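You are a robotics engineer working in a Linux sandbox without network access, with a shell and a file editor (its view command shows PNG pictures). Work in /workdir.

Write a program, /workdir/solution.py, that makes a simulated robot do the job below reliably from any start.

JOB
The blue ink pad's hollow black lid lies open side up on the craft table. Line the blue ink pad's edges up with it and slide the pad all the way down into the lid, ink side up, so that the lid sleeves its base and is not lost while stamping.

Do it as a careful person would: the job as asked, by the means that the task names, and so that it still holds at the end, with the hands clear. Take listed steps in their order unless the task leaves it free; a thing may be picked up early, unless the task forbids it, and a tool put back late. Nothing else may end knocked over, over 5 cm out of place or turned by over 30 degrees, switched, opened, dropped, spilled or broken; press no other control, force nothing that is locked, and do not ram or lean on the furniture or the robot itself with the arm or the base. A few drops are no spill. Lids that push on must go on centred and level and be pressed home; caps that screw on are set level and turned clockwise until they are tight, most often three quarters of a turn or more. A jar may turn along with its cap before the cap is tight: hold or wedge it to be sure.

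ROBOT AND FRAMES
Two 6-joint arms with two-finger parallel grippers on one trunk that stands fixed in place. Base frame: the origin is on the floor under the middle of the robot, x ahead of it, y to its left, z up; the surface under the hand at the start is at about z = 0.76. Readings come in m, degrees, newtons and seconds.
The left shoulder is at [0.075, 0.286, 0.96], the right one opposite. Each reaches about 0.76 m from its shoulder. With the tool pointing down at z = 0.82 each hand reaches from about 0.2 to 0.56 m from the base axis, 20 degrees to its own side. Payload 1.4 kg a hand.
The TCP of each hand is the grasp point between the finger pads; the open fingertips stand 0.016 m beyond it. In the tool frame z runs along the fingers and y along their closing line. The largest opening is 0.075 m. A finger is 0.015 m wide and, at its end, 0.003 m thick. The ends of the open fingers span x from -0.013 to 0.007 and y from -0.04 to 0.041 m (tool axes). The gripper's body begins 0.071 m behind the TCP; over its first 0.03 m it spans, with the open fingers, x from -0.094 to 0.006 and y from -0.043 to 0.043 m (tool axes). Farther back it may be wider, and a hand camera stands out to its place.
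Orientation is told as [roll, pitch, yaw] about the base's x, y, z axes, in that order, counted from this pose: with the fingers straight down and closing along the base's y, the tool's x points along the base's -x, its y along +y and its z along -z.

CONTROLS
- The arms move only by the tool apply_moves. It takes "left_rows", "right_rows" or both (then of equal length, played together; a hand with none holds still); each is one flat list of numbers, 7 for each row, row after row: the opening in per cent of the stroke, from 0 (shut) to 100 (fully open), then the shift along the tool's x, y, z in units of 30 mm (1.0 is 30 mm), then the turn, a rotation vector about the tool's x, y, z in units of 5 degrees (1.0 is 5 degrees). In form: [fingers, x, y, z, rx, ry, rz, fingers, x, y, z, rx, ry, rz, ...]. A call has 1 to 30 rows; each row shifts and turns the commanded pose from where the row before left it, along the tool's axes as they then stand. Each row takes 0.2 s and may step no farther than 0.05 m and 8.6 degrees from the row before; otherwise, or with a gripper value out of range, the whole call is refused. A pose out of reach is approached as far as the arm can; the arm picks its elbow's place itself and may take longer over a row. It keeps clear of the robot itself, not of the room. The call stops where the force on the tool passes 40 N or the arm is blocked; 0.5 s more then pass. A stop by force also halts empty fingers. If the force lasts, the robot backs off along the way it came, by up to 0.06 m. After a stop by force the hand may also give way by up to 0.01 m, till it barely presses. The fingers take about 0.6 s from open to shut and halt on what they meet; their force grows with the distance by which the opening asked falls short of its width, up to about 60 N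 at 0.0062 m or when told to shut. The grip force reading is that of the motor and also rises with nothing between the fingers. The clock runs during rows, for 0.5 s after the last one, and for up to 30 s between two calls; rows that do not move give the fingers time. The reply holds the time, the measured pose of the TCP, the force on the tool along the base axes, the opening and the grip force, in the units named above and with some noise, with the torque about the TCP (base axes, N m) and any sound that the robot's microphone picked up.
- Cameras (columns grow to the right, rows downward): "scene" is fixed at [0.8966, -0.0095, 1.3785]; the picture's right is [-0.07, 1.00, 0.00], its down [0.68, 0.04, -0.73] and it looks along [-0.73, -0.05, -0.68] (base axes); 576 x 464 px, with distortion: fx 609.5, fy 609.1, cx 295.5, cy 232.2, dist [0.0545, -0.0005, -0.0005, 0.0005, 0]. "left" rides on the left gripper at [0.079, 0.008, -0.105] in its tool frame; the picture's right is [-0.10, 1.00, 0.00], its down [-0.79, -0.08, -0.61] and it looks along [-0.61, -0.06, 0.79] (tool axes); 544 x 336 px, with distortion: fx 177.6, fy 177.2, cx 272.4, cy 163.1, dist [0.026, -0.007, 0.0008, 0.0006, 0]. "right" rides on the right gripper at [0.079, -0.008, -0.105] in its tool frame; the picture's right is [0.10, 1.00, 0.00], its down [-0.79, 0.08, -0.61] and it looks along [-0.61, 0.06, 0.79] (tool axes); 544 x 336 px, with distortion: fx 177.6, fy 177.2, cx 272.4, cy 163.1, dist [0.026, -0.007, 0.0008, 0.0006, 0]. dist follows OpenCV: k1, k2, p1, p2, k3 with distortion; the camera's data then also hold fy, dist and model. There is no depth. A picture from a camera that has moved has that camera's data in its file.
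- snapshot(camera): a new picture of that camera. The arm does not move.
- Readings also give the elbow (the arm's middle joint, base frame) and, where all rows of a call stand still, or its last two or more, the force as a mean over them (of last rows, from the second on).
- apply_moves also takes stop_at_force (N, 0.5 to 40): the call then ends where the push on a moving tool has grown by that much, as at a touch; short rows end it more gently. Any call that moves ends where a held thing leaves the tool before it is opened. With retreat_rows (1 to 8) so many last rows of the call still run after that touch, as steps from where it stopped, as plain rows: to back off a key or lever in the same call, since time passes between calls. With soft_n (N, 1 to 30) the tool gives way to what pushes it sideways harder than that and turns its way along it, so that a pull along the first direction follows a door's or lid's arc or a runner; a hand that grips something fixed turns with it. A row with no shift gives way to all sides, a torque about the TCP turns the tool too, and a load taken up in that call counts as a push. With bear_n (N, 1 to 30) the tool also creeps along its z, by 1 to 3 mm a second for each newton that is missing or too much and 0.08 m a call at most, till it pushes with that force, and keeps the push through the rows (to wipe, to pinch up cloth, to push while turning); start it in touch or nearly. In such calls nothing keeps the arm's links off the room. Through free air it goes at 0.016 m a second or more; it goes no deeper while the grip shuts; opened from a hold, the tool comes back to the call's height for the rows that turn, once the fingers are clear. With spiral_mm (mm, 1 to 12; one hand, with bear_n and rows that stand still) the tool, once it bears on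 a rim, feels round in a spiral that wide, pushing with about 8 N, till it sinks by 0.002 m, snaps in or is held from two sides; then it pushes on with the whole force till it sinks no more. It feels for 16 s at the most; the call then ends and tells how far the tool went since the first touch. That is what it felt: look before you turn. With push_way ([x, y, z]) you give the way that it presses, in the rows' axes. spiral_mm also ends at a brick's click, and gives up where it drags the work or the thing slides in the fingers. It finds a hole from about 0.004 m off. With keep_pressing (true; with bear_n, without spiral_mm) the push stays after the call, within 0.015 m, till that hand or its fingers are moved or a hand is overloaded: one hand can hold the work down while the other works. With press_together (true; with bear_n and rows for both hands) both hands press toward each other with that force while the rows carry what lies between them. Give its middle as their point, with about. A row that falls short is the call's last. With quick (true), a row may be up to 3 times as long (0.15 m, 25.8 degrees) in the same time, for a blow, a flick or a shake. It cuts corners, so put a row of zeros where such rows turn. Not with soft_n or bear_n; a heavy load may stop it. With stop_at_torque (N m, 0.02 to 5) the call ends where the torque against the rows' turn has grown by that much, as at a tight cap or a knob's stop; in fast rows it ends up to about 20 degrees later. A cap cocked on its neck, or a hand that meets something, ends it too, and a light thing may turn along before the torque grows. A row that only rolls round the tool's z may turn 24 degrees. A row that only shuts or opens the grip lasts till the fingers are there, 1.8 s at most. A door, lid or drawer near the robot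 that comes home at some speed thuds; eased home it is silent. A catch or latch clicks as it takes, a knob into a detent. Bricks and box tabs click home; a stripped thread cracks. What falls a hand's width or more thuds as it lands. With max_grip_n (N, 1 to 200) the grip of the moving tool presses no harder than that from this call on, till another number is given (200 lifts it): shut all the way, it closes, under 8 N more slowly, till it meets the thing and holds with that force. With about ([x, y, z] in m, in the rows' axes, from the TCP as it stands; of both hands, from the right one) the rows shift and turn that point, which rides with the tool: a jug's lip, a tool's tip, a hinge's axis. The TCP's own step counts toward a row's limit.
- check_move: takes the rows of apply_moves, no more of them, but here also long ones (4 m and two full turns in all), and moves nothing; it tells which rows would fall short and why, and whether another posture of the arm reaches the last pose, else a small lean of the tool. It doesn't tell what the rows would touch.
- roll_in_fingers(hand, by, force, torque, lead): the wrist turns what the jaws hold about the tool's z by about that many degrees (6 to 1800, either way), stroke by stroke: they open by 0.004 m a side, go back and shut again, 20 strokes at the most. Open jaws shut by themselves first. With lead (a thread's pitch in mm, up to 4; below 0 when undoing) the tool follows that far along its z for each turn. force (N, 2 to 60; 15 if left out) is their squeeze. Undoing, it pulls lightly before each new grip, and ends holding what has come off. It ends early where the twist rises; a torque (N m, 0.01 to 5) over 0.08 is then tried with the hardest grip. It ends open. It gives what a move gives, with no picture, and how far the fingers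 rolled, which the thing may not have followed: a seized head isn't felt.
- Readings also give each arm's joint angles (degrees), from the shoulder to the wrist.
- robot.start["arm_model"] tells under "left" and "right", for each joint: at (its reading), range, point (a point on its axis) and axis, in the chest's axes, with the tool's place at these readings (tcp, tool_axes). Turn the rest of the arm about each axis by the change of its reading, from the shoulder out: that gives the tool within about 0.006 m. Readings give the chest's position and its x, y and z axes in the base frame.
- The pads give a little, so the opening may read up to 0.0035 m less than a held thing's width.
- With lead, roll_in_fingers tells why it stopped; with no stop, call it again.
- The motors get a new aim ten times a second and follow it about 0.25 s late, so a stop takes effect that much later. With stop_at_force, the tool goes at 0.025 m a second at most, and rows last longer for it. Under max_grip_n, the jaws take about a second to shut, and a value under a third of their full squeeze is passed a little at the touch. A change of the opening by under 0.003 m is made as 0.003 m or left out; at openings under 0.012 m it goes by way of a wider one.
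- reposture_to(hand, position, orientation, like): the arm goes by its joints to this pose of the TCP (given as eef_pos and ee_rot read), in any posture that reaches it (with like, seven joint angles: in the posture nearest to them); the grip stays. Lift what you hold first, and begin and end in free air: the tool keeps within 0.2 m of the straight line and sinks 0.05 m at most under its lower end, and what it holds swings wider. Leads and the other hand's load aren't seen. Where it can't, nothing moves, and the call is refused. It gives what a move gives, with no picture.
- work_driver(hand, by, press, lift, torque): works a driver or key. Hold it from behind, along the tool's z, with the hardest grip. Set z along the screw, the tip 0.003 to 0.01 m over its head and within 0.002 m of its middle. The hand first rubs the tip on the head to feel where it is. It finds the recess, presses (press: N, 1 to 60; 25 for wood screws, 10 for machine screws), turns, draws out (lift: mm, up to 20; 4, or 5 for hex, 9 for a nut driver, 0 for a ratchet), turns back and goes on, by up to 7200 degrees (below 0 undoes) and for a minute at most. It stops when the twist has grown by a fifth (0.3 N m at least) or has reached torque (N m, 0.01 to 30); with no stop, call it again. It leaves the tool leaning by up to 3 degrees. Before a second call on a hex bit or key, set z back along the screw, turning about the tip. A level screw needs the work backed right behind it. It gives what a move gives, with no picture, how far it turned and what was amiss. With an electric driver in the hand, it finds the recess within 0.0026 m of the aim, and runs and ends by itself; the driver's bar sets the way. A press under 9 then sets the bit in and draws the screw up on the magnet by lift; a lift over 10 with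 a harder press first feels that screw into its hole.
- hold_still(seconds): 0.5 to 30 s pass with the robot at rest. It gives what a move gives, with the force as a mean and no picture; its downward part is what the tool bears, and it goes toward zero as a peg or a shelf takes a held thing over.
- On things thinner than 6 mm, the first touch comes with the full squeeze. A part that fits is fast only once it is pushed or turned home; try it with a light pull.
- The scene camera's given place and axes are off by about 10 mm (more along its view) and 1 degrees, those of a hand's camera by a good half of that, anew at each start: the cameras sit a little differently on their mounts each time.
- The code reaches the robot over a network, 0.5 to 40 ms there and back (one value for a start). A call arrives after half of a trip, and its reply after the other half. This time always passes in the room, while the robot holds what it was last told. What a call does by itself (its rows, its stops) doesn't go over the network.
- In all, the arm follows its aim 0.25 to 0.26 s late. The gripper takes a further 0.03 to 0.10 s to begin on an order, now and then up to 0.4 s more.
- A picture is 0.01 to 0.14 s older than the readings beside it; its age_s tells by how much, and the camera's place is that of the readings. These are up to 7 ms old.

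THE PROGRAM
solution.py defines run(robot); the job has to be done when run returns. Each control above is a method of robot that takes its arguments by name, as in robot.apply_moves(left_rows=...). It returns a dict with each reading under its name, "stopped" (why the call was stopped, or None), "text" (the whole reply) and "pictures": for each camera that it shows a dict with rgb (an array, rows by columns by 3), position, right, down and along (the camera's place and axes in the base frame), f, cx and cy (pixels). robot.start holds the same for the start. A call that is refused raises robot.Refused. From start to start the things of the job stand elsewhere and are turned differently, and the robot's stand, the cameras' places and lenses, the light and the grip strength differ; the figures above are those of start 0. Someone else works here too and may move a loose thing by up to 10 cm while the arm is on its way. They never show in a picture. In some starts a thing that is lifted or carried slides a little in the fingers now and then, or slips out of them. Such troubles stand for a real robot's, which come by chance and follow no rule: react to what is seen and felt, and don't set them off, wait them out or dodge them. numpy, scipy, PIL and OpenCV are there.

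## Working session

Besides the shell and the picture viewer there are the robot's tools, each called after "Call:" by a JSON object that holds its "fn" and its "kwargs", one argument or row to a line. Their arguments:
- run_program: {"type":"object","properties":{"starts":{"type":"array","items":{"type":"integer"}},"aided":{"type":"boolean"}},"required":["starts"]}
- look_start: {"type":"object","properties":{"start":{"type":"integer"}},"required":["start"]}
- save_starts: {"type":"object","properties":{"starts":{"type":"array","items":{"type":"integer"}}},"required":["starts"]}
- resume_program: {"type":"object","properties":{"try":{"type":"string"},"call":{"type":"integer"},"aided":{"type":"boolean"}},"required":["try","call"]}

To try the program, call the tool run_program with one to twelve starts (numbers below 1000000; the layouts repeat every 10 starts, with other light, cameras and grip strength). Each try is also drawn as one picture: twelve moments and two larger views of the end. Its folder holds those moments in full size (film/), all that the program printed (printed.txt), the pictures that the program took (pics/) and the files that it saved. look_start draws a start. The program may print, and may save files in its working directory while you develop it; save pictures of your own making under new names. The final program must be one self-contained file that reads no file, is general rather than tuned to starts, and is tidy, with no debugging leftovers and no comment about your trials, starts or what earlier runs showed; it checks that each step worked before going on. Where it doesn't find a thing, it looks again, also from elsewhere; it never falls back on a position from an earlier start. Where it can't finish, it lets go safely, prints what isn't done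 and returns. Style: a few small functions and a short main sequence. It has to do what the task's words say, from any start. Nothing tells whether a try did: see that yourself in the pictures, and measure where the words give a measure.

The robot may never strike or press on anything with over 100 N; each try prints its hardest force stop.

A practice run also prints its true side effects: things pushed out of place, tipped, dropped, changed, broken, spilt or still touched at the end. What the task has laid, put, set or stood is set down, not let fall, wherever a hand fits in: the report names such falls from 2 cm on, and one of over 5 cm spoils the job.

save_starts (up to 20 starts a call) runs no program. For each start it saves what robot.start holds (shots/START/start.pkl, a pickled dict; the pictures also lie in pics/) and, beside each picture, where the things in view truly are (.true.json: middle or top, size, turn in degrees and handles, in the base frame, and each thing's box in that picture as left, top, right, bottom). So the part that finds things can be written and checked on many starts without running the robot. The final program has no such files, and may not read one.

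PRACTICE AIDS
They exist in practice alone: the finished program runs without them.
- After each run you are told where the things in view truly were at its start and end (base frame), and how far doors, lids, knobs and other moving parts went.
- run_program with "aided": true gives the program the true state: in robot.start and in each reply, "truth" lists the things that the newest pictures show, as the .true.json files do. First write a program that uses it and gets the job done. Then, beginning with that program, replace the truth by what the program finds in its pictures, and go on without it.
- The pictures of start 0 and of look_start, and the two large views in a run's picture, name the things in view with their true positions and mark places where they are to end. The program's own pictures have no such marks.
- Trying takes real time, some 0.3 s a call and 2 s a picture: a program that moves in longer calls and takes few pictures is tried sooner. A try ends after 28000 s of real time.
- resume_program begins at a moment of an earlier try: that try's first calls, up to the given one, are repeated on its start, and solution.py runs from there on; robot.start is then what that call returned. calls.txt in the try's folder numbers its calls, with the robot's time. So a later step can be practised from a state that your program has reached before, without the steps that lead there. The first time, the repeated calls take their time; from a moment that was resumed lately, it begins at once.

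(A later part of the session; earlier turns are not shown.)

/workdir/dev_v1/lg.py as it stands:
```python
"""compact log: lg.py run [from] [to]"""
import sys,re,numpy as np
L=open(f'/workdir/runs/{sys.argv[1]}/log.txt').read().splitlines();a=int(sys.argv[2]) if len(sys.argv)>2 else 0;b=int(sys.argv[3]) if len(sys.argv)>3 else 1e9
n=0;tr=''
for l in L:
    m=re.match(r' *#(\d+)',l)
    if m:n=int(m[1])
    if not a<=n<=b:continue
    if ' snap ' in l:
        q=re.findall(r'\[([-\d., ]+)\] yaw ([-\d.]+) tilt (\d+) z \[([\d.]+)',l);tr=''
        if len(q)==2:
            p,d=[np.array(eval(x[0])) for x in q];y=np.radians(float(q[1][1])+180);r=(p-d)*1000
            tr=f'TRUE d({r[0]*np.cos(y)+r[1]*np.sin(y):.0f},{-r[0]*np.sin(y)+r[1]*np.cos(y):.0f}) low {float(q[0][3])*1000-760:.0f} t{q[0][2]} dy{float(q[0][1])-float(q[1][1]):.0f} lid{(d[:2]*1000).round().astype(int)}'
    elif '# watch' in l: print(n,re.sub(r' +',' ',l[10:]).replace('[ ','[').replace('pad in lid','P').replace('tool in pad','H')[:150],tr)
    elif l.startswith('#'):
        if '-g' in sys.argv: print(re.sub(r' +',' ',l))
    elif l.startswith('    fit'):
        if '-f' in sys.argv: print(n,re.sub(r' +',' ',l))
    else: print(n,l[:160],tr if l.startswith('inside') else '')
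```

Call:
{"fn": "run_program", "kwargs": {
  "starts": [50,51,52,53,54,55,57,109],
  "aided": true
}}

```text
start 50: the program ran to its end; ended at 70 s after 73 calls; force stops 0; side effects: none; picture: runs/021_start50/film.png
truly, at the start (base frame, m): ink pad middle [0.41, -0.113, 0.767], turned -135.0 degrees; ink pad lid middle [0.53, -0.021, 0.765], turned -105.0 degrees; fine paint brush middle [0.492, -0.388, 0.763], turned -41.0 degrees; thin paint brush middle [0.5, -0.408, 0.764], turned -38.0 degrees; practice card middle [0.601, -0.262, 0.76], turned -131.0 degrees; medium paint brush middle [0.52, -0.401, 0.765], turned -45.0 degrees; thick paint brush middle [0.494, -0.427, 0.766], turned -30.0 degrees; narrow brush towel middle [0.523, -0.412, 0.76], its own corners [[0.468, -0.304, 0.76], [0.413, -0.362, 0.76], [0.578, -0.52, 0.762], [0.633, -0.463, 0.761]], 100% lying open; bottom-edge tape strip middle [0.36, -0.53, 0.764], turned -121.0 degrees
truly, at the end (base frame, m): ink pad middle [0.534, -0.019, 0.768], turned -111.0 degrees; ink pad lid middle [0.534, -0.018, 0.765], turned -110.0 degrees; bottom-edge tape strip middle [0.36, -0.53, 0.764], turned -121.0 degrees; white wax crayon middle [0.418, -0.552, 0.768], turned 48.0 degrees; left-edge tape strip middle [0.449, -0.521, 0.764], turned 149.0 degrees; fine paint brush middle [0.492, -0.388, 0.763], turned -41.0 degrees; large craft mat middle [0.41, -0.57, 0.761], turned -133.0 degrees; watercolour card middle [0.42, -0.566, 0.764], turned -121.0 degrees; small craft mat middle [0.421, -0.568, 0.762], turned -121.0 degrees; thick paint brush middle [0.494, -0.427, 0.766], turned -30.0 degrees; thin paint brush middle [0.5, -0.408, 0.764], turned -38.0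 degrees; right-edge tape strip middle [0.392, -0.614, 0.764], turned 149.0 degrees; medium paint brush middle [0.52, -0.401, 0.765], turned -45.0 degrees; crimson paint pan middle [0.24, -0.641, 0.766], turned -146.0 degrees; mixing flap middle [0.175, -0.629, 0.771], turned to 180.0 degrees (shut 0.0, open 180.0); narrow brush towel middle [0.523, -0.412, 0.76], its own corners [[0.468, -0.304, 0.76], [0.413, -0.362, 0.76], [0.578, -0.52, 0.762], [0.633, -0.463, 0.761]], 100% lying open
truly, parts that move: mixing flap turns from 0 (shut) to 180 (open) degrees: 180 at the start, 180 to 180 on the way, 180 at the end
The pad is seated in its lid.

start 51: the program ran to its end; ended at 75 s after 70 calls; force stops 0; side effects: none; picture: runs/021_start51/film.png
truly, at the start (base frame, m): ink pad middle [0.445, -0.148, 0.767], turned -135.0 degrees; ink pad lid middle [0.566, -0.057, 0.765], turned -105.0 degrees; fine paint brush middle [0.527, -0.423, 0.763], turned -41.0 degrees; thin paint brush middle [0.535, -0.443, 0.764], turned -38.0 degrees; practice card middle [0.636, -0.297, 0.76], turned -131.0 degrees; medium paint brush middle [0.555, -0.436, 0.765], turned -45.0 degrees; thick paint brush middle [0.529, -0.463, 0.766], turned -30.0 degrees; narrow brush towel middle [0.558, -0.448, 0.76], its own corners [[0.503, -0.34, 0.76], [0.448, -0.397, 0.76], [0.613, -0.556, 0.762], [0.668, -0.498, 0.761]], 100% lying open; bottom-edge tape strip middle [0.396, -0.565, 0.764], turned -121.0 degrees; left-edge tape strip middle [0.484, -0.556, 0.764], turned 149.0 degrees; flat greeting card middle [0.721, -0.184, 0.76], turned -138.0 degrees; white wax crayon middle [0.453, -0.588, 0.768], turned 48.0 degrees
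truly, at the end (base frame, m): ink pad middle [0.556, -0.058, 0.768], turned -105.0 degrees; ink pad lid middle [0.556, -0.058, 0.765], turned -105.0 degrees; bottom-edge tape strip middle [0.396, -0.565, 0.764], turned -121.0 degrees; fine paint brush middle [0.527, -0.423, 0.763], turned -41.0 degrees; white wax crayon middle [0.453, -0.588, 0.768], turned 48.0 degrees; left-edge tape strip middle [0.484, -0.556, 0.764], turned 149.0 degrees; thin paint brush middle [0.535, -0.443, 0.764], turned -38.0 degrees; thick paint brush middle [0.529, -0.463, 0.766], turned -30.0 degrees; large craft mat middle [0.446, -0.605, 0.761], turned -133.0 degrees; mixing flap middle [0.21, -0.664, 0.771], turned to 180.0 degrees (shut 0.0, open 180.0); watercolour card middle [0.455, -0.602, 0.764], turned -121.0 degrees; small craft mat middle [0.456, -0.603, 0.762], turned -121.0 degrees; crimson paint pan middle [0.276, -0.676, 0.766], turned -146.0 degrees; medium paint brush middle [0.555, -0.436, 0.765], turned -45.0 degrees; narrow brush towel middle [0.558, -0.448, 0.76], its own corners [[0.503, -0.34, 0.76], [0.448, -0.397, 0.76], [0.613, -0.556, 0.762], [0.668, -0.498, 0.761]], 100% lying open; dark violet paint pan middle [0.258, -0.688, 0.766], turned -146.0 degrees
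truly, parts that move: mixing flap turns from 0 (shut) to 180 (open) degrees: 180 at the start, 180 to 180 on the way, 180 at the end
Starting over: the pad is not where it was.
The pad is seated in its lid.

start 52: the program ran to its end; ended at 61 s after 57 calls; force stops 0; side effects: none; picture: runs/021_start52/film.png
truly, at the start (base frame, m): ink pad middle [0.41, 0.028, 0.767], turned -135.0 degrees; ink pad lid middle [0.53, 0.12, 0.765], turned -105.0 degrees; fine paint brush middle [0.492, -0.246, 0.763], turned -41.0 degrees; thin paint brush middle [0.5, -0.267, 0.764], turned -38.0 degrees; medium paint brush middle [0.52, -0.259, 0.765], turned -45.0 degrees; thick paint brush middle [0.494, -0.286, 0.766], turned -30.0 degrees; narrow brush towel middle [0.523, -0.271, 0.76], its own corners [[0.468, -0.163, 0.76], [0.413, -0.22, 0.76], [0.578, -0.379, 0.762], [0.633, -0.322, 0.761]], 100% lying open; bottom-edge tape strip middle [0.36, -0.388, 0.764], turned -121.0 degrees; practice card middle [0.601, -0.12, 0.76], turned -131.0 degrees; left-edge tape strip middle [0.449, -0.379, 0.764], turned 149.0 degrees; white wax crayon middle [0.418, -0.411, 0.768], turned 48.0 degrees; flat greeting card middle [0.686, -0.007, 0.76], turned -138.0 degrees; watercolour card middle [0.419, -0.425, 0.764], turned -121.0 degrees; large craft mat middle [0.41, -0.428, 0.761], turned -133.0 degrees; small craft mat middle [0.421, -0.427, 0.762], turned -121.0 degrees
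truly, at the end (base frame, m): ink pad middle [0.529, 0.12, 0.768], turned -105.0 degrees; ink pad lid middle [0.53, 0.12, 0.765], turned -105.0 degrees; bottom-edge tape strip middle [0.36, -0.388, 0.764], turned -121.0 degrees; crimson paint pan middle [0.24, -0.499, 0.766], turned -146.0 degrees; dark violet paint pan middle [0.223, -0.511, 0.766], turned -146.0 degrees; mixing flap middle [0.174, -0.487, 0.771], turned to 180.0 degrees (shut 0.0, open 180.0); teal paint pan middle [0.259, -0.529, 0.766], turned -146.0 degrees; white wax crayon middle [0.418, -0.411, 0.768], turned 48.0 degrees; right-edge tape strip middle [0.392, -0.472, 0.764], turned 149.0 degrees; orange pan of yellow paint middle [0.207, -0.522, 0.766], turned -146.0 degrees; large craft mat middle [0.41, -0.428, 0.761], turned -133.0 degrees; ochre paint pan middle [0.242, -0.54, 0.766], turned -146.0 degrees; watercolour card middle [0.419, -0.425, 0.764], turned -121.0 degrees; small craft mat middle [0.421, -0.427, 0.762], turned -121.0 degrees; blue paint pan middle [0.228, -0.55, 0.766], turned -146.0 degrees; watercolour tin middle [0.211, -0.541, 0.766], turned -146.0 degrees
truly, parts that move: mixing flap turns from 0 (shut) to 180 (open) degrees: 180 at the start, 180 to 180 on the way, 180 at the end
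The pad is seated in its lid.

start 53: the program ran to its end; ended at 65 s after 60 calls; force stops 0; side effects: none; picture: runs/021_start53/film.png
truly, at the start (base frame, m): ink pad middle [0.41, -0.042, 0.767], turned -135.0 degrees; ink pad lid middle [0.53, 0.05, 0.765], turned -105.0 degrees; fine paint brush middle [0.492, -0.317, 0.763], turned -41.0 degrees; thin paint brush middle [0.5, -0.337, 0.764], turned -38.0 degrees; medium paint brush middle [0.52, -0.33, 0.765], turned -45.0 degrees; thick paint brush middle [0.494, -0.357, 0.766], turned -30.0 degrees; narrow brush towel middle [0.523, -0.342, 0.76], its own corners [[0.468, -0.234, 0.76], [0.413, -0.291, 0.76], [0.578, -0.45, 0.762], [0.633, -0.392, 0.761]], 100% lying open; practice card middle [0.601, -0.191, 0.76], turned -131.0 degrees; bottom-edge tape strip middle [0.36, -0.459, 0.764], turned -121.0 degrees; left-edge tape strip middle [0.449, -0.45, 0.764], turned 149.0 degrees; white wax crayon middle [0.418, -0.482, 0.768], turned 48.0 degrees
truly, at the end (base frame, m): ink pad middle [0.527, 0.049, 0.768], turned -105.0 degrees; ink pad lid middle [0.528, 0.049, 0.765], turned -105.0 degrees; bottom-edge tape strip middle [0.36, -0.459, 0.764], turned -121.0 degrees; white wax crayon middle [0.418, -0.482, 0.768], turned 48.0 degrees; large craft mat middle [0.41, -0.499, 0.761], turned -133.0 degrees; watercolour card middle [0.419, -0.496, 0.764], turned -121.0 degrees; crimson paint pan middle [0.24, -0.57, 0.766], turned -146.0 degrees; small craft mat middle [0.421, -0.497, 0.762], turned -121.0 degrees; left-edge tape strip middle [0.449, -0.45, 0.764], turned 149.0 degrees; mixing flap middle [0.175, -0.558, 0.771], turned to 180.0 degrees (shut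 0.0, open 180.0); right-edge tape strip middle [0.392, -0.543, 0.764], turned 149.0 degrees; dark violet paint pan middle [0.223, -0.582, 0.766], turned -146.0 degrees; teal paint pan middle [0.259, -0.6, 0.766], turned -146.0 degrees; orange pan of yellow paint middle [0.207, -0.592, 0.766], turned -146.0 degrees; ochre paint pan middle [0.242, -0.611, 0.766], turned -146.0 degrees; pink paint pan middle [0.189, -0.605, 0.766], turned -146.0 degrees
truly, parts that move: mixing flap turns from 0 (shut) to 180 (open) degrees: 180 at the start, 180 to 180 on the way, 180 at the end
The pad is seated in its lid.

start 54: the program ran to its end; ended at 94 s after 89 calls; force stops 0; side effects: none; picture: runs/021_start54/film.png
truly, at the start (base frame, m): ink pad middle [0.41, -0.042, 0.767], turned -135.0 degrees; ink pad lid middle [0.53, 0.049, 0.765], turned -105.0 degrees; bottom-edge tape strip middle [0.36, -0.459, 0.764], turned -121.0 degrees; crimson paint pan middle [0.24, -0.57, 0.766], turned -146.0 degrees; mixing flap middle [0.174, -0.558, 0.771], turned to 180.0 degrees (shut 0.0, open 180.0); dark violet paint pan middle [0.223, -0.582, 0.766], turned -146.0 degrees; teal paint pan middle [0.259, -0.6, 0.766], turned -146.0 degrees; orange pan of yellow paint middle [0.207, -0.592, 0.766], turned -146.0 degrees; white wax crayon middle [0.418, -0.482, 0.768], turned 48.0 degrees; ochre paint pan middle [0.242, -0.611, 0.766], turned -146.0 degrees; right-edge tape strip middle [0.392, -0.543, 0.764], turned 149.0 degrees; large craft mat middle [0.41, -0.499, 0.761], turned -133.0 degrees; watercolour card middle [0.419, -0.496, 0.764], turned -121.0 degrees; pink paint pan middle [0.189, -0.605, 0.766], turned -146.0 degrees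; small craft mat middle [0.421, -0.497, 0.762], turned -121.0 degrees; watercolour tin middle [0.211, -0.611, 0.766], turned -146.0 degrees
truly, at the end (base frame, m): ink pad middle [0.527, 0.047, 0.768], turned -105.0 degrees; ink pad lid middle [0.528, 0.048, 0.765], turned -105.0 degrees; bottom-edge tape strip middle [0.36, -0.459, 0.764], turned -121.0 degrees; white wax crayon middle [0.418, -0.482, 0.768], turned 48.0 degrees; large craft mat middle [0.41, -0.499, 0.761], turned -133.0 degrees; watercolour card middle [0.419, -0.496, 0.764], turned -121.0 degrees; crimson paint pan middle [0.24, -0.57, 0.766], turned -146.0 degrees; small craft mat middle [0.421, -0.497, 0.762], turned -121.0 degrees; left-edge tape strip middle [0.449, -0.45, 0.764], turned 149.0 degrees; mixing flap middle [0.174, -0.558, 0.771], turned to 180.0 degrees (shut 0.0, open 180.0); right-edge tape strip middle [0.392, -0.543, 0.764], turned 149.0 degrees; dark violet paint pan middle [0.223, -0.582, 0.766], turned -146.0 degrees; teal paint pan middle [0.259, -0.6, 0.766], turned -146.0 degrees; orange pan of yellow paint middle [0.207, -0.592, 0.766], turned -146.0 degrees; ochre paint pan middle [0.242, -0.611, 0.766], turned -146.0 degrees; thick paint brush middle [0.494, -0.357, 0.766], turned -30.0 degrees
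truly, parts that move: mixing flap turns from 0 (shut) to 180 (open) degrees: 180 at the start, 180 to 180 on the way, 180 at the end
Starting over: the left arm was stopped: stopped in row 1 (left hand): the held thing left the tool; the commanded pose is now the measured one.
The pad is seated in its lid.

start 55: the program ran to its end; ended at 61 s after 59 calls; force stops 0; side effects: none; picture: runs/021_start55/film.png
truly, at the start (base frame, m): ink pad middle [0.375, -0.007, 0.767], turned -135.0 degrees; ink pad lid middle [0.495, 0.085, 0.765], turned -105.0 degrees; fine paint brush middle [0.457, -0.282, 0.763], turned -41.0 degrees; thin paint brush middle [0.465, -0.302, 0.764], turned -38.0 degrees; medium paint brush middle [0.485, -0.295, 0.765], turned -45.0 degrees; thick paint brush middle [0.458, -0.321, 0.766], turned -30.0 degrees; practice card middle [0.566, -0.155, 0.76], turned -131.0 degrees; narrow brush towel middle [0.488, -0.306, 0.76], its own corners [[0.433, -0.198, 0.76], [0.378, -0.255, 0.76], [0.543, -0.414, 0.762], [0.598, -0.357, 0.761]], 100% lying open; bottom-edge tape strip middle [0.325, -0.424, 0.764], turned -121.0 degrees; left-edge tape strip middle [0.414, -0.414, 0.764], turned 149.0 degrees
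truly, at the end (base frame, m): ink pad middle [0.491, 0.08, 0.768], turned -105.0 degrees; ink pad lid middle [0.492, 0.08, 0.765], turned -105.0 degrees; bottom-edge tape strip middle [0.325, -0.424, 0.764], turned -121.0 degrees; white wax crayon middle [0.382, -0.446, 0.768], turned 48.0 degrees; large craft mat middle [0.375, -0.464, 0.761], turned -133.0 degrees; watercolour card middle [0.384, -0.46, 0.764], turned -121.0 degrees; small craft mat middle [0.385, -0.462, 0.762], turned -121.0 degrees; right-edge tape strip middle [0.357, -0.508, 0.764], turned 149.0 degrees; left-edge tape strip middle [0.414, -0.414, 0.764], turned 149.0 degrees; crimson paint pan middle [0.205, -0.535, 0.766], turned -146.0 degrees; dark violet paint pan middle [0.188, -0.546, 0.766], turned -146.0 degrees; teal paint pan middle [0.224, -0.564, 0.766], turned -146.0 degrees; mixing flap middle [0.139, -0.522, 0.771], turned to 180.0 degrees (shut 0.0, open 180.0); ochre paint pan middle [0.207, -0.575, 0.766], turned -146.0 degrees; orange pan of yellow paint middle [0.172, -0.557, 0.766], turned -146.0 degrees; top-edge tape strip middle [0.443, -0.496, 0.764], turned -121.0 degrees
truly, parts that move: mixing flap turns from 0 (shut) to 180 (open) degrees: 180 at the start, 180 to 180 on the way, 180 at the end
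The pad is seated in its lid.

start 57: the program ran to its end; ended at 86 s after 85 calls; force stops 0; side effects: none; picture: runs/021_start57/film.png
truly, at the start (base frame, m): ink pad middle [0.41, -0.042, 0.767], turned -135.0 degrees; ink pad lid middle [0.53, 0.049, 0.765], turned -105.0 degrees; fine paint brush middle [0.492, -0.317, 0.763], turned -41.0 degrees; thin paint brush middle [0.5, -0.337, 0.764], turned -38.0 degrees; medium paint brush middle [0.52, -0.33, 0.765], turned -45.0 degrees; thick paint brush middle [0.494, -0.357, 0.766], turned -30.0 degrees; practice card middle [0.601, -0.191, 0.76], turned -131.0 degrees; narrow brush towel middle [0.523, -0.342, 0.76], its own corners [[0.468, -0.234, 0.76], [0.413, -0.291, 0.76], [0.578, -0.45, 0.762], [0.633, -0.392, 0.761]], 100% lying open; bottom-edge tape strip middle [0.36, -0.459, 0.764], turned -121.0 degrees
truly, at the end (base frame, m): ink pad middle [0.505, 0.053, 0.768], turned -106.0 degrees; ink pad lid middle [0.504, 0.053, 0.765], turned -106.0 degrees; bottom-edge tape strip middle [0.36, -0.459, 0.764], turned -121.0 degrees; white wax crayon middle [0.418, -0.482, 0.768], turned 48.0 degrees; large craft mat middle [0.41, -0.499, 0.761], turned -133.0 degrees; watercolour card middle [0.419, -0.496, 0.764], turned -121.0 degrees; crimson paint pan middle [0.24, -0.57, 0.766], turned -146.0 degrees; small craft mat middle [0.421, -0.497, 0.762], turned -121.0 degrees; left-edge tape strip middle [0.449, -0.45, 0.764], turned 149.0 degrees; mixing flap middle [0.174, -0.558, 0.771], turned to 180.0 degrees (shut 0.0, open 180.0); right-edge tape strip middle [0.392, -0.543, 0.764], turned 149.0 degrees; dark violet paint pan middle [0.223, -0.582, 0.766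], turned -146.0 degrees; teal paint pan middle [0.259, -0.6, 0.766], turned -146.0 degrees; orange pan of yellow paint middle [0.207, -0.592, 0.766], turned -146.0 degrees; ochre paint pan middle [0.242, -0.611, 0.766], turned -146.0 degrees; pink paint pan middle [0.189, -0.605, 0.766], turned -146.0 degrees
truly, parts that move: mixing flap turns from 0 (shut) to 180 (open) degrees: 180 at the start, 180 to 180 on the way, 180 at the end
The pad is seated in its lid.

start 109: the program ran to its end; ended at 64 s after 57 calls; force stops 0; side effects: none; picture: runs/021_start109/film.png
truly, at the start (base frame, m): ink pad middle [0.516, 0.064, 0.767], turned -135.0 degrees; ink pad lid middle [0.636, 0.156, 0.765], turned -105.0 degrees; bottom-edge tape strip middle [0.466, -0.353, 0.764], turned -121.0 degrees; fine paint brush middle [0.598, -0.211, 0.763], turned -41.0 degrees; thin paint brush middle [0.606, -0.231, 0.764], turned -38.0 degrees; mixing flap middle [0.281, -0.452, 0.771], turned to 180.0 degrees (shut 0.0, open 180.0)
truly, at the end (base frame, m): ink pad middle [0.635, 0.158, 0.768], turned -105.0 degrees; ink pad lid middle [0.635, 0.157, 0.765], turned -105.0 degrees; mixing flap middle [0.281, -0.452, 0.771], turned to 180.0 degrees (shut 0.0, open 180.0); dark violet paint pan middle [0.329, -0.476, 0.766], turned -146.0 degrees; crimson paint pan middle [0.346, -0.464, 0.766], turned -146.0 degrees; orange pan of yellow paint middle [0.313, -0.486, 0.766], turned -146.0 degrees; pink paint pan middle [0.295, -0.499, 0.766], turned -146.0 degrees; dark indigo paint pan middle [0.281, -0.508, 0.766], turned -146.0 degrees; watercolour tin middle [0.317, -0.505, 0.766], turned -146.0 degrees; brown paint pan middle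 [0.268, -0.517, 0.766], turned -146.0 degrees; ochre paint pan middle [0.349, -0.505, 0.766], turned -146.0 degrees; teal paint pan middle [0.365, -0.494, 0.766], turned -146.0 degrees; blue paint pan middle [0.334, -0.515, 0.766], turned -146.0 degrees; olive pan of lemon paint middle [0.319, -0.525, 0.766], turned -146.0 degrees; red paint pan middle [0.305, -0.534, 0.766], turned -146.0 degrees; dark green paint pan middle [0.289, -0.545, 0.766], turned -146.0 degrees
truly, parts that move: mixing flap turns from 0 (shut) to 180 (open) degrees: 180 at the start, 180 to 180 on the way, 180 at the end
The pad is seated in its lid.
```

```bash
cd /workdir; for s in 57 51 50; do echo == $s; python3 dev/lg.py 021_start$s -d 2>&1 | grep -v "grip 100" | cut -c1-190 | awk '!/choose/ || !(c++%2)' | head -50; done
```

```text
== 57
3 choose True left [414.9 -53.2 758.9] [-1.  -0.1 45.7] [534.9  40.6 759.1] [-1.1 -0.4 75.6] [  0.   0. -21.] [0. 0. 0.] 
22 grip 0 0.0675 36.0 
28 True gaps [1.1 -87.9] depth -14.1 lean 0 P [-0.8 88.7 31.7] [-7.9 -2.8 -0.9] H [-0.7 -0.1 -16.1] [-0. -0.1 -0.4] TRUE d(-1,89) low 25 t8 dy-1 lid[530  49]
31 True gaps [7.3 -39.5] depth -14.1 lean 0 P [6.3 41.3 31.4] [-6.8 -3.2 0.4] H [-0.6 -0. -16.2] [0. -0.1 -0.4] TRUE d(6,42) low 25 t7 dy1 lid[530  49]
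33 True gaps [3.2 -14.1] depth -10.6 lean 0 P [1.9 15.6 28. ] [-6.7 -3.2 -0. ] H [-1. 0.1 -16.1] [0.1 -0.1 -0.3] TRUE d(2,16) low 21 t7 dy0 lid[530  49]
35 True gaps [3.7 2.9] depth -8.3 lean 0 P [2.4 -1.3 25.8] [-6.6 -3.5 0.1] H [-0.9 -0.3 -15.7] [0.1 -0.1 -0.4] TRUE d(2,-1) low 18 t7 dy0 lid[530  49]
37 True gaps [4.9 3.6] depth -3.9 lean 0 P [3.6 -2.1 21.4] [-6.2 -3.7 0. ] H [-1.1 0.3 -16. ] [0.1 -0.2 -0.4] TRUE d(4,-2) low 14 t7 dy0 lid[530  49]
37 room 2.7 
39 True gaps [5.3 3.6] depth 1.0 lean 0 P [3.8 -2.5 16.3] [-6. -3.7 -0.3] H [-0.7 -0.1 -16.1] [0.1 -0.2 -0.4] TRUE d(4,-2) low 9 t7 dy0 lid[530  49]
#39 draw [4. 3.5] 6.9 dq [ 0. 0.8 0. -0.3 -0.3 -0.1 -0.4] elbow 52.5 F [-6.9, 4.2, 1.5]
41 True gaps [5. 4.8] depth 2.0 lean 0 P [3.6 -3.8 15.5] [-6.2 -3.7 -0.3] H [-0.6 0.1 -16. ] [0.1 -0.1 -0.4] TRUE d(4,-3) low 8 t7 dy0 lid[530  49]
#41 draw [4. 3.5] 2.0 dq [ 0. 0.1 0. 0. -0.4 0. 0.1] elbow 52.5 F [-2.1, 0.8, 0.7]
43 True gaps [2.5 3. ] depth 4.5 lean 0 P [1.4 -2. 12.7] [-5.4 -3.9 -0.1] H [-0.9 -0. -16.1] [0.2 -0.2 -0.3] TRUE d(0,-1) low 5 t6 dy1 lid[529  50]
#43 draw [-0.5 -0.5] 0.0 dq [0.6 0.2 0. 0. 0.6 0.1 0.8] elbow 52.5 F [4.1, -2.1, 0.5]
45 True gaps [2.4 3. ] depth 4.7 lean 0 P [1.3 -2.1 12.4] [-5.1 -4. -0.1] H [-1. -0.3 -16. ] [0.2 -0.1 -0.4] TRUE d(0,-1) low 5 t6 dy1 lid[528  50]
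#45 draw [-0.5 -0.5] 0.0 dq [ 0.1 0. 0. 0.1 0.2 -0.1 0.2] elbow 52.6 F [-0.7, 2.3, -0.4]
47 True gaps [1.7 2.6] depth 4.0 lean 0 P [0.5 -1.8 12.9] [-4.4 -4.1 -0.3] H [-0.7 -0.1 -16.5] [0.2 -0.2 -0.3] TRUE d(0,-1) low 6 t6 dy0 lid[524  48]
#47 draw [-0.5 -0.5] 0.0 dq [ 0.4 0.1 0. -0.3 0.9 0.1 0.1] elbow 52.3 F [-8.9, 6.7, 1.2]
51 choose False left [526.8  45.3 769.1] [-6.6 -7.2 76.4] [525.8  42.4 761.2] [-0.4 -2.  77.3] [ -0.1   1.3 -22.1] [ 6.1 -5.7 89.8] 
53 inside False [-0.1 -5.4  5.8] [-8.3 -0.3 -0.6] t 55.0 TRUE d(0,-4) low 1 t8 dy-1 lid[517  50]
55 inside False [-0.1 -5.5  5.9] [-8.5 -0.5 -0.5] t 56.2 TRUE d(0,-4) low 1 t8 dy-1 lid[517  50]
55 push [-0.97  0.23 -0.04] 10 
55 grip 0 0.0 30.0 
79 pushed 
81 choose False left [506.3  47.  765.4] [-2.  -1.8 76.4] [520.2  44.9 763.6] [-2.4 -1.3 77.3] [ -0.2   4.1 -21.8] [ 12.2 -11.3  89.4] 
83 inside True [ 0.6 -0.6  1.7] [-0.9 -0.  -0.1] t 81.7 TRUE d(0,-1) low 1 t0 dy0 lid[504  53]
85 The pad is seated in its lid. 
== 51
3 choose True right [ 452.2 -159.4  766.2] [ 0.3  0.2 45.3] [574.2 -67.6 767. ] [-0.9  0.1 75.5] [  5.5   0.  -21.7] [  0. -20.   0.] 
12 Starting over: the pad is not where it was. 
16 choose True right [ 348.7 -155.2  759. ] [-0.7 -0.6 41.3] [569.2 -51.8 763.8] [-1.3 -0.9 75.2] [  5.5   0.  -21.7] [  0. -20.   0.] 
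31 grip 0 0.067 40.1 
37 True gaps [2.3 -77.3] depth -14.2 lean 0 P [0.8 78.7 31.9] [-7.2 -3.3 -0.3] H [4.8 0.1 -20.4] [0.1 -19.9 -0.1] TRUE d(2,79) low 24 t8 dy0 lid[566 -57]
39 True gaps [7.2 -45.1] depth -11.7 lean 0 P [6.3 47.4 29.3] [-6.5 -3.7 0.8] H [4.8 0.1 -20.6] [0.1 -19.9 -0. ] TRUE d(7,48) low 21 t7 dy1 lid[566 -57]
41 True gaps [5. -14.2] depth -10.8 lean 0 P [3.8 15.7 28. ] [-6.4 -3.3 0.1] H [4.6 0.3 -20.8] [0.2 -19.9 -0.1] TRUE d(4,17) low 21 t7 dy0 lid[566 -57]
43 True gaps [4.9 4. ] depth -8.5 lean 0 P [3.6 -2.4 25.9] [-6.2 -3.5 0.1] H [4.8 0.2 -20.9] [0.3 -19.9 -0. ] TRUE d(3,-1) low 18 t7 dy0 lid[566 -57]
48 True gaps [4. 3.9] depth -5.7 lean 0 P [2.7 -2.6 22.8] [-6.2 -3.3 -0.1] H [4.6 0.5 -20.7] [0.2 -20. -0.1] TRUE d(2,-1) low 15 t7 dy0 lid[566 -57]
48 room 5.8 
50 True gaps [5.3 5.5] depth -1.9 lean 0 P [3.9 -4. 19.4] [-6.4 -3.6 -0.1] H [4.3 0.2 -20.5] [0.2 -19.9 -0.1] TRUE d(4,-3) low 12 t7 dy0 lid[566 -57]
#50 draw [4. 3.5] 9.5 dq [ 0. 0.5 0. 0.1 -0.8 0. 0. ] elbow 53.2 F [-1.9, -1.6, 1.3]
52 True gaps [3.5 3.1] depth 5.6 lean 0 P [2.5 -2.3 11.8] [-6.2 -3.6 -0. ] H [4.8 0.3 -20.5] [0.2 -19.9 -0.1] TRUE d(2,-1) low 4 t7 dy0 lid[566 -57]
#52 draw [4. 3.5] 5.8 dq [ 0. 0. 0. 1.6 -1.5 0. 0. ] elbow 54.8 F [-1.1, -1.3, 1.1]
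54 True gaps [3.4 2.5] depth 6.4 lean 0 P [2.3 -2. 11.1] [-6. -3.7 -0.4] H [4.6 0.3 -20.5] [0.2 -19.9 -0.1] TRUE d(1,-1) low 4 t7 dy0 lid[566 -56]
#54 draw [-0.5 -0.5] 0.0 dq [ 0. -0.1 0. 0.4 -0.3 0. 0.4] elbow 55.2 F [7.9, 3.7, 1.5]
56 True gaps [2.3 2.1] depth 5.3 lean 0 P [1. -1.7 11.1] [-5.3 -3.1 -0.5] H [4.5 0.3 -20.5] [0.2 -19.9 -0. ] TRUE d(1,-1) low 5 t6 dy0 lid[563 -57]
#56 draw [-0.5 -0.5] 0.0 dq [ 0. 0. 0. -0.3 1.2 -0.1 -0.1] elbow 54.9 F [3.0, 1.5, 1.2]
58 True gaps [2.2 2.2] depth 4.8 lean 0 P [1. -1.6 10.9] [-4.6 -2.8 -0.3] H [4.5 0.2 -20.5] [0.2 -19.8 -0.1] TRUE d(0,-1) low 5 t6 dy0 lid[560 -58]
#58 draw [-0.5 -0.5] 0.0 dq [-0.1 -0.1 0. 0. 0.8 -0.2 -0.3] elbow 54.9 F [-0.8, 0.5, 0.7]
60 True gaps [0.1 0.9] depth 4.1 lean 0 P [-1. -0.1 10.7] [-4.1 -2.1 -0.1] H [4.4 0. -20.6] [0.2 -19.9 -0.1] TRUE d(-1,1) low 6 t5 dy0 lid[559 -59]
#60 draw [-0.5 -0.5] 0.0 dq [ 0. 0. 0. 0. 1. 0.1 -0.2] elbow 54.9 F [9.1, 3.8, -0.1]
64 choose False right [558.9 -53.6 765.9] [-1.  -1.4 75.3] [560.4 -55.2 763.6] [-1.2 -1.6 75.2] [  0.    6.9 -21.6] [ 19.8 -19.8  88.4] 
67 inside True [-0.4 -0.7  1.5] [-1.  -0.1 -0. ] t 69.5 TRUE d(0,0) low 1 t0 dy0 lid[556 -58]
70 The pad is seated in its lid. 
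== 50
3 choose True right [ 409.4 -121.3  740.2] [ 0.6  0.1 46. ] [529.9 -28.  741.5] [-1.1 -0.2 76.2] [  2.8   0.  -21.6] [  0. -10.   0.] 
23 grip 0 0.0671 35.4 
30 True gaps [0.7 -79.5] depth -19.2 lean 0 P [0.2 82.8 38.2] [-5.2 -6. 1.9] H [3.2 0.1 -21.1] [-0.1 -9.9 0.2] TRUE d(2,90) low 24 t10 dy1 lid[530 -21]
33 True gaps [9.9 -46.7] depth -13.9 lean 0 P [8.3 47.8 31.6] [-6.3 -3.8 -0.5] H [3.5 0.4 -21.3] [-0.1 -9.7 -0.1] TRUE d(9,51) low 19 t11 dy-1 lid[530 -21]
35 True gaps [3.2 -15.1] depth -12.3 lean 0 P [1.6 16.2 29.8] [-7.3 -3. -0.5] H [3.3 0.1 -20.9] [-0.2 -9.8 -0.2] TRUE d(2,18) low 18 t11 dy-1 lid[530 -21]
37 True gaps [5. 3.7] depth -7.2 lean 0 P [3.8 -2. 25.1] [-6.8 -3.7 0.2] H [3.3 0.1 -21.2] [-0.3 -9.8 -0.2] TRUE d(4,0) low 15 t11 dy-1 lid[530 -21]
40 True gaps [3.9 3.3] depth -2.6 lean 0 P [2.7 -1.6 19.8] [-6.3 -3.4 0.2] H [3.5 0.1 -21.3] [-0.4 -9.8 -0.2] TRUE d(3,-0) low 10 t10 dy-1 lid[530 -21]
40 room 7.0 
42 True gaps [5.7 4.4] depth 0.9 lean 0 P [4.3 -3.1 16.9] [-6.7 -3.7 -0.2] H [3.5 0.2 -21.2] [-0.4 -9.9 -0.3] TRUE d(5,-2) low 7 t10 dy-1 lid[530 -21]
#42 draw [3.9 3.3] 7.6 dq [-0.1 0. 0. 0.7 -1.2 -0.1 0.2] elbow 40.8 F [-2.4, -1.5, 3.7]
44 True gaps [6. 4.6] depth 2.4 lean 0 P [4.6 -3.5 16.1] [-7.3 -4.2 -0.2] H [3.2 0.3 -21.5] [-0.5 -9.8 -0.3] TRUE d(5,-2) low 6 t11 dy-1 lid[530 -21]
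#44 draw [4. 3.5] 4.1 dq [ 0. -1.1 0. 2.3 -1.8 -0.1 0. ] elbow 43.1 F [5.0, 3.6, 3.7]
46 True gaps [5.5 4.1] depth 2.8 lean 0 P [4.2 -3.1 15.7] [-7.1 -4.3 -0.3] H [3.4 0.1 -21.4] [-0.5 -9.9 -0.3] TRUE d(5,-2) low 6 t10 dy-1 lid[530 -21]
#46 draw [-0.5 -0.5] 0.0 dq [-0.2 0. 0. 0.1 0.1 -0.4 0.1] elbow 43.2 F [7.4, 5.3, 1.5]
48 True gaps [-0.6 1.2] depth 2.0 lean 0 P [-1.2 0.7 12.9] [-5. -1.7 0.8] H [3.4 -0.1 -21.2] [-0.7 -10. -0.3] TRUE d(-1,1) low 6 t8 dy0 lid[523 -25]
#48 draw [-0.5 -0.5] 0.0 dq [ 0. 0.4 0. -0.4 3.3 0.2 0. ] elbow 42.8 F [-7.8, -3.8, 0.0]
50 True gaps [-0.5 1.2] depth 1.9 lean 0 P [-1.1 0.6 12.4] [-4.7 -1.2 0.8] H [3.5 0.3 -21.2] [-0.7 -9.8 -0.3] TRUE d(-1,2) low 5 t8 dy0 lid[524 -26]
#50 draw [4. 1.2] 3.0 dq [ 0. 1.3 0. -2.5 1.8 0.2 0.5] elbow 40.3 F [-7.2, -5.2, 2.0]
52 True gaps [-0.5 1.2] depth 1.6 lean 0 P [-1.2 0.5 12.1] [-4.5 -0.8 0.7] H [3.1 0.2 -21.3] [-0.8 -10. -0.3] TRUE d(-1,1) low 5 t8 dy0 lid[524 -25]
#52 draw [4. 1.2] 3.1 dq [ 0.2 1.7 0. -3.5 2.1 0.1 0.8] elbow 36.8 F [1.4, 0.6, 2.8]
54 True gaps [-0.4 1.2] depth 1.5 lean 0 P [-1.2 0.5 11.9] [-4.6 -0.4 0.6] H [3.3 -0.2 -21.4] [-0.8 -9.9 -0.3] TRUE d(-1,2) low 4 t8 dy0 lid[526 -25]
#54 draw [4. 1.2] 3.4 dq [ 0.1 1.9 0. -3.7 2.1 0.5 0.8] elbow 33.1 F [5.5, 3.2, 5.5]
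56 True gaps [-0.4 1.2] depth 1.5 lean 0 P [-1.1 0.5 11.7] [-4.5 -0.2 0.7] H [3.5 0.4 -21.3] [-0.9 -9.9 -0.4] TRUE d(-1,2) low 4 t8 dy0 lid[528 -24]
#56 draw [4. 1.2] 3.5 dq [ 0.1 2.4 0. -4.7 2.5 0.2 0.7] elbow 28.4 F [-4.9, -4.8, 4.4]
58 True gaps [-0.4 1.2] depth 1.4 lean 0 P [-1.1 0.5 11.8] [-4.8 0. 0.6] H [3.6 -0.1 -21.4] [-0.9 -9.9 -0.3] TRUE d(-0,1) low 4 t8 dy0 lid[530 -22]
#58 draw [4. 1.2] 3.5 dq [ 0.1 3.9 0. -7.8 3.9 0.3 0.9] elbow 20.6 F [-3.1, -1.5, 6.2]
60 True gaps [-0.5 1.2] depth 1.3 lean 0 P [-1.2 0.5 12.1] [-5.3 0.1 0.6] H [3.3 0.4 -21.5] [-0.9 -10. -0.3] TRUE d(-2,2) low 4 t8 dy0 lid[532 -20]
#60 draw [4. 1.2] 3.6 dq [ 0.2 1.5 0. -3.1 1.3 0.5 0.6] elbow 17.5 F [1.3, 0.3, 6.4]
60   !! right hand out of reach, approached as far as the arm can row 1 (row 1: the arm can't take that pose from this posture; short by 0.017 m and 0.0 degrees) 
60   !! right hand out of reach, approached as far as the arm can row 3 (row 3: the arm can't take that pose from this posture; short by 0.017 m and 0.0 degrees) 
60   !! right hand out of reach, approached as far as the arm can row 2 (row 2: the arm can't take that pose from this posture; short by 0.007 m and 0.0 degrees) 
60   !! right hand out of reach, approached as far as the arm can row 2 (row 2: the arm can't take that pose from this posture; short by 0.019 m and 1.0 degrees) 
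60   !! right hand out of reach, approached as far as the arm can row 1 (row 1: the arm can't take that pose from this posture; short by 0.009 m and 0.0 degrees) 
67 choose False right [534.3 -19.9 761.6] [-0.4  1.2 72.2] [533.8 -19.9 757.2] [-3.  -0.7 71.9] [  6.8   1.1 -21.6] [  2.9 -25.   -0.6] 
71 inside True [-0.7  0.4  2.4] [ 0.1 -0.4 -0.1] t 65.3 TRUE d(-1,-0) low 1 t0 dy-1 lid[534 -18]
73 The pad is seated in its lid. 
```

```bash
cd /workdir; python3 dev/lg.py 021_start50 0 42 -f -g 2>&1 | cut -c1-150 | grep -v "r10\|r20 .*pad_\|pad_edges r20" | head -70; python3 dev/ov.py 021_start50 30,33,37,44; python3 dev/lg.py 021_start57 15 28 -g -f | grep -v "r10\|r20" | cut -c1-150
```

```text
#1 t 3.0 go left [0.28 0.4 0.98] x1 err [3.6 0. 0.3] [-0.2 0.5 -0.2] F [-4.5, -2.1, -1.9] w 0.0749 elbow 102.9
#2 t 5.3 go right [ 0.28 -0.4 0.98] x1 err [ 4.8 0.4 -1.4] [0.1 0.7 0.1] F [0.5, -0.7, -0.4] w 0.0749 elbow 102.6
3  fit pad_edges r14 n 214 share 1.00 moved [ -2.7 24.9 -19.8] [ 0.6 -0.1 1. ]
3  fit lid_edges r14 n 256 share 1.00 moved [ 12. 16.8 -18.5] [-0.9 0.5 1.2]
3 choose True right [ 409.4 -121.3  740.2] [ 0.6  0.1 46. ] [529.9 -28.  741.5] [-1.1 -0.2 76.2] [  2.8   0.  -21.6] [  0. -10.   0.] 
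#4 t 12.4 go right [ 0.4007 -0.1315 0.8209] x1 err [-0.5 -4.1 -3.9] [ 0.4 -0.4 0.4] F [-4.7, -2.0, 0.2] w 0.0749 elbow 99.8
5  fit finger_edges r20 n 172 share 1.00 moved [5.6 2.6 1.5] [ 0.7 0.4 -0. ]
5  fit finger_edges r14 n 172 share 1.00 moved [5.6 2.6 1.5] [ 0.7 0.4 -0. ]
5  fit finger_edges r7 n 172 share 1.00 moved [5.6 2.6 1.5] [ 0.7 0.4 -0. ]
#6 t 13.5 go right [ 0.4007 -0.1315 0.8209] x1 err [-1.9 -0.6 0.6] [-0. -0.3 -0.5] F [-7.4, -3.4, -0.5] w 0.0749 elbow 99.7
7  fit pad_edges r4 n 58 share 0.27 moved [ 0. 3.3 -0.2] [-0. 0.2 1.7]
7 choose True right [ 409.8 -113.1  758.6] [ 0.7  0.2 47.7] [527.6 -16.4 758.5] [ 0.8  0.  77.8] [  2.8   0.  -21.6] [  0. -10.   0.] 
#8 t 14.7 go right [ 0.4017 -0.1236 0.8392] x1 err [0.8 1.6 6.5] [-0.2 0.5 -0.2] F [-5.3, -2.0, -0.1] w 0.0749 elbow 96.7
9  fit pad_edges r4 n 214 share 1.00 moved [ 0.7 0.4 -0.1] [ 0.1 -0.2 0.2]
#12 t 18.0 go right [ 0.4086 -0.1151 0.8151] x3 err [1.6 0.4 2.3] [ 0. -0.4 -0. ] F [1.2, 0.4, 0.3] w 0.0749 elbow 97.0
13  fit pad_edges r4 n 214 share 1.00 moved [-0.2 -0.5 0.6] [-0.2 0.3 -0.1]
#15 t 19.8 go right [ 0.4087 -0.1152 0.8007] x2 err [0.2 0.4 0.5] [ 0.1 -0.2 0. ] F [-0.8, -0.7, 1.3] w 0.0749 elbow 97.3
16  fit pad_edges r4 n 214 share 1.00 moved [-0.2 -1. -0. ] [ 0.1 0.1 -0.1]
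#18 t 21.6 go right [ 0.4092 -0.1159 0.7916] x2 err [-0.8 -0.4 0.4] [ 0.2 -0.3 0. ] F [2.2, 0.8, 2.2] w 0.0749 elbow 97.5
19  fit pad_edges r4 n 214 share 1.00 moved [-0.7 -1.3 -0. ] [-0.2 0. -0.2]
#20 t 22.7 go right [ 0.4096 -0.1172 0.7846] x1 err [ 0.2 0.2 -1.2] [-0.2 0.2 0.1] F [-0.6, 0.4, 1.0] w 0.0749 elbow 97.6
21  fit pad_edges r4 n 210 share 0.98 moved [0.1 0.2 0.2] [-0. -0. -0.]
#22 t 23.6 go right [ 0.4095 -0.117 0.7808] x1 err [0.4 0.2 0. ] [-0.1 0.1 0.1] F [-0.6, 1.0, 2.2] w 0.0749 elbow 98.0
23  fit pad_edges r4 n 205 share 0.96 moved [-0. -0.1 -0.1] [-0.1 -0.1 0. ]
23 grip 0 0.0671 35.4 
#26 t 27.9 go right [ 0.4093 -0.1171 0.8024] x2 err [-1.3 -0.3 0. ] [-0.3 0.8 0.1] F [4.0, 3.2, -3.1] w 0.0671 elbow 95.0
#29 t 33.7 go right [0.4429 0.0009 0.8151] x3 err [0.4 0.3 1.4] [ 0.4 -0.5 -0.4] F [2.1, 1.9, 1.8] w 0.0671 elbow 75.8
30  fit pad_edges r4 n 141 share 0.69 moved [0.3 0. 0.3] [ 0.1 -0. 0.2]
30  fit lid_edges r4 n 157 share 0.90 moved [-0.6 -1.8 0.8] [-3.7 1.9 -1.5]
30  fit lid_edges r20 n 157 share 0.90 moved [-0.7 -1.8 0.8] [-3.7 1.9 -1.5]
30 True gaps [0.7 -79.5] depth -19.2 lean 0 P [0.2 82.8 38.2] [-5.2 -6. 1.9] H [3.2 0.1 -21.1] [-0.1 -9.9 0.2] TRUE d(2,90) low 24 t10 dy1 lid[530 -21
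#32 t 36.5 go right [ 0.482 -0.0054 0.8073] x2 err [-1.8 -0.8 -0.4] [-0.1 -0.2 -0. ] F [2.0, 1.3, 0.6] w 0.0671 elbow 60.9
33  fit pad_edges r4 n 129 share 0.63 moved [ 0.4 -0.3 -0.2] [-0. -0.3 -0.3]
33  fit lid_edges r4 n 46 share 0.32 moved [-0.6 -1.6 -2.4] [0.1 0.3 0. ]
33  fit lid_edges r20 n 135 share 0.90 moved [-3.1 -5.9 -1.4] [-0.1 -0.2 0.2]
33 True gaps [9.9 -46.7] depth -13.9 lean 0 P [8.3 47.8 31.6] [-6.3 -3.8 -0.5] H [3.5 0.4 -21.3] [-0.1 -9.7 -0.1] TRUE d(9,51) low 19 t11 dy-1 lid[530
#34 t 38.3 go right [ 0.5129 -0.0167 0.8061] x1 err [ 1.8 -0.4 -0.3] [0.5 0.4 0.1] F [-10.0, -6.9, -0.2] w 0.0671 elbow 51.6
35  fit pad_edges r4 n 132 share 0.65 moved [-0.3 0.2 0.4] [-0. 0.1 -0.1]
35  fit lid_edges r4 n 111 share 0.93 moved [-1.1 -0.3 -2.2] [0.3 0. 0.2]
35  fit lid_edges r20 n 111 share 0.93 moved [-1.1 -0.3 -2.2] [0.3 0. 0.2]
35 True gaps [3.2 -15.1] depth -12.3 lean 0 P [1.6 16.2 29.8] [-7.3 -3. -0.5] H [3.3 0.1 -20.9] [-0.2 -9.8 -0.2] TRUE d(2,18) low 18 t11 dy-1 lid[530 
#36 t 39.6 go right [ 0.5313 -0.022 0.8028] x1 err [-0.1 -0.6 -0.2] [ 0.1 -0.2 0. ] F [-12.0, -7.7, -0.3] w 0.0671 elbow 41.5
37  fit pad_edges r4 n 130 share 0.64 moved [ 0. 0. -0.3] [-0.1 0. 0. ]
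37  fit lid_edges r4 n 74 share 0.99 moved [-1.1 -0.6 0.4] [ 0.1 0.1 -0.2]
37  fit lid_edges r20 n 74 share 0.99 moved [-1.1 -0.6 0.4] [ 0.1 0.1 -0.2]
37 True gaps [5. 3.7] depth -7.2 lean 0 P [3.8 -2. 25.1] [-6.8 -3.7 0.2] H [3.3 0.1 -21.2] [-0.3 -9.8 -0.2] TRUE d(4,0) low 15 t11 dy-1 lid[530 -21]
#39 t 41.4 go right [ 0.5319 -0.0233 0.7996] x2 err [0.1 0.6 1.4] [-0.3 0.1 -0.1] F [-5.3, -3.3, 0.5] w 0.0671 elbow 40.1
40  fit pad_edges r4 n 129 share 0.63 moved [ 0.2 -0.1 -0. ] [-0.1 -0. -0.1]
40  fit lid_edges r4 n 72 share 1.00 moved [0.4 0.1 0.2] [ 0. 0. -0.1]
40  fit lid_edges r20 n 72 share 1.00 moved [0.4 0.1 0.2] [ 0. 0. -0.1]
40 True gaps [3.9 3.3] depth -2.6 lean 0 P [2.7 -1.6 19.8] [-6.3 -3.4 0.2] H [3.5 0.1 -21.3] [-0.4 -9.8 -0.2] TRUE d(3,-0) low 10 t10 dy-1 lid[530 -21
40 room 7.0 
42  fit pad_edges r4 n 134 share 0.66 moved [-0.1 -0.1 0. ] [-0. 0.1 -0. ]
42  fit lid_edges r4 n 93 share 0.99 moved [-0.3 0. 0.3] [ 0.1 -0. 0.1]
42  fit lid_edges r20 n 93 share 0.99 moved [-0.3 0. 0.3] [ 0.1 -0. 0.1]
42  fit lid_edges r4 n 93 share 0.99 moved [-0.3 0. 0.3] [ 0.1 -0. 0.1]
42  fit lid_edges r20 n 93 share 0.99 moved [-0.3 0. 0.3] [ 0.1 -0. 0.1]
42 True gaps [5.7 4.4] depth 0.9 lean 0 P [4.3 -3.1 16.9] [-6.7 -3.7 -0.2] H [3.5 0.2 -21.2] [-0.4 -9.9 -0.3] TRUE d(5,-2) low 7 t10 dy-1 lid[530 -21]
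#42 draw [3.9 3.3] 7.6 dq [-0.1 0. 0. 0.7 -1.2 -0.1 0.2] elbow 40.8 F [-2.4, -1.5, 3.7]
15  fit pad_edges r4 n 213 share 1.00 moved [ 0.8 0.9 -0.5] [0.4 0. 0.1]
#17 t 22.4 go left [ 0.4111 -0.0478 0.7943] x2 err [-0.1 0.1 1.7] [-0.3 0.2 0.2] F [-4.0, 2.6, 1.1] w 0.075 elbow 59.8
18  fit pad_edges r4 n 193 share 0.90 moved [-0.1 0. -0.1] [ 0. -0.1 -0. ]
#19 t 23.2 go left [ 0.4113 -0.0478 0.7873] x1 err [ 0.3 -0.9 -1.3] [0.1 0.2 0.1] F [-1.1, 1.1, 1.4] w 0.075 elbow 60.4
20  fit pad_edges r4 n 203 share 0.95 moved [-0.6 0.1 0.2] [-0.1 -0. -0. ]
#21 t 24.0 go left [ 0.4109 -0.0482 0.7834] x1 err [-0.2 0.8 -0.1] [-0.1 0.2 0.1] F [0.6, -0.7, 0.4] w 0.075 elbow 61.5
22  fit pad_edges r4 n 146 share 0.68 moved [0.1 0.2 0.1] [-0.1 0. -0. ]
22 grip 0 0.0675 36.0 
#25 t 27.9 go left [ 0.4101 -0.0464 0.8008] x2 err [-1.3 -0.4 -0. ] [-0.8 -0.2 0. ] F [-5.2, 4.4, -1.9] w 0.0675 elbow 58.9
#27 t 32.5 go left [0.4453 0.0691 0.8086] x2 err [-0.6 -1.2 -0.9] [ 0.6 0.2 -0.2] F [-2.4, -0.5, -0.5] w 0.0675 elbow 94.0
28  fit pad_edges r4 n 163 share 0.88 moved [-0.2 1.9 0.2] [ 0. 0.1 -0.2]
28  fit lid_edges r4 n 94 share 0.64 moved [1.8 0.9 5.3] [-1.8 0.9 -0.5]
28 True gaps [1.1 -87.9] depth -14.1 lean 0 P [-0.8 88.7 31.7] [-7.9 -2.8 -0.9] H [-0.7 -0.1 -16.1] [-0. -0.1 -0.4] TRUE d(-1,89) low 25 t8 dy-1 lid[5
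```

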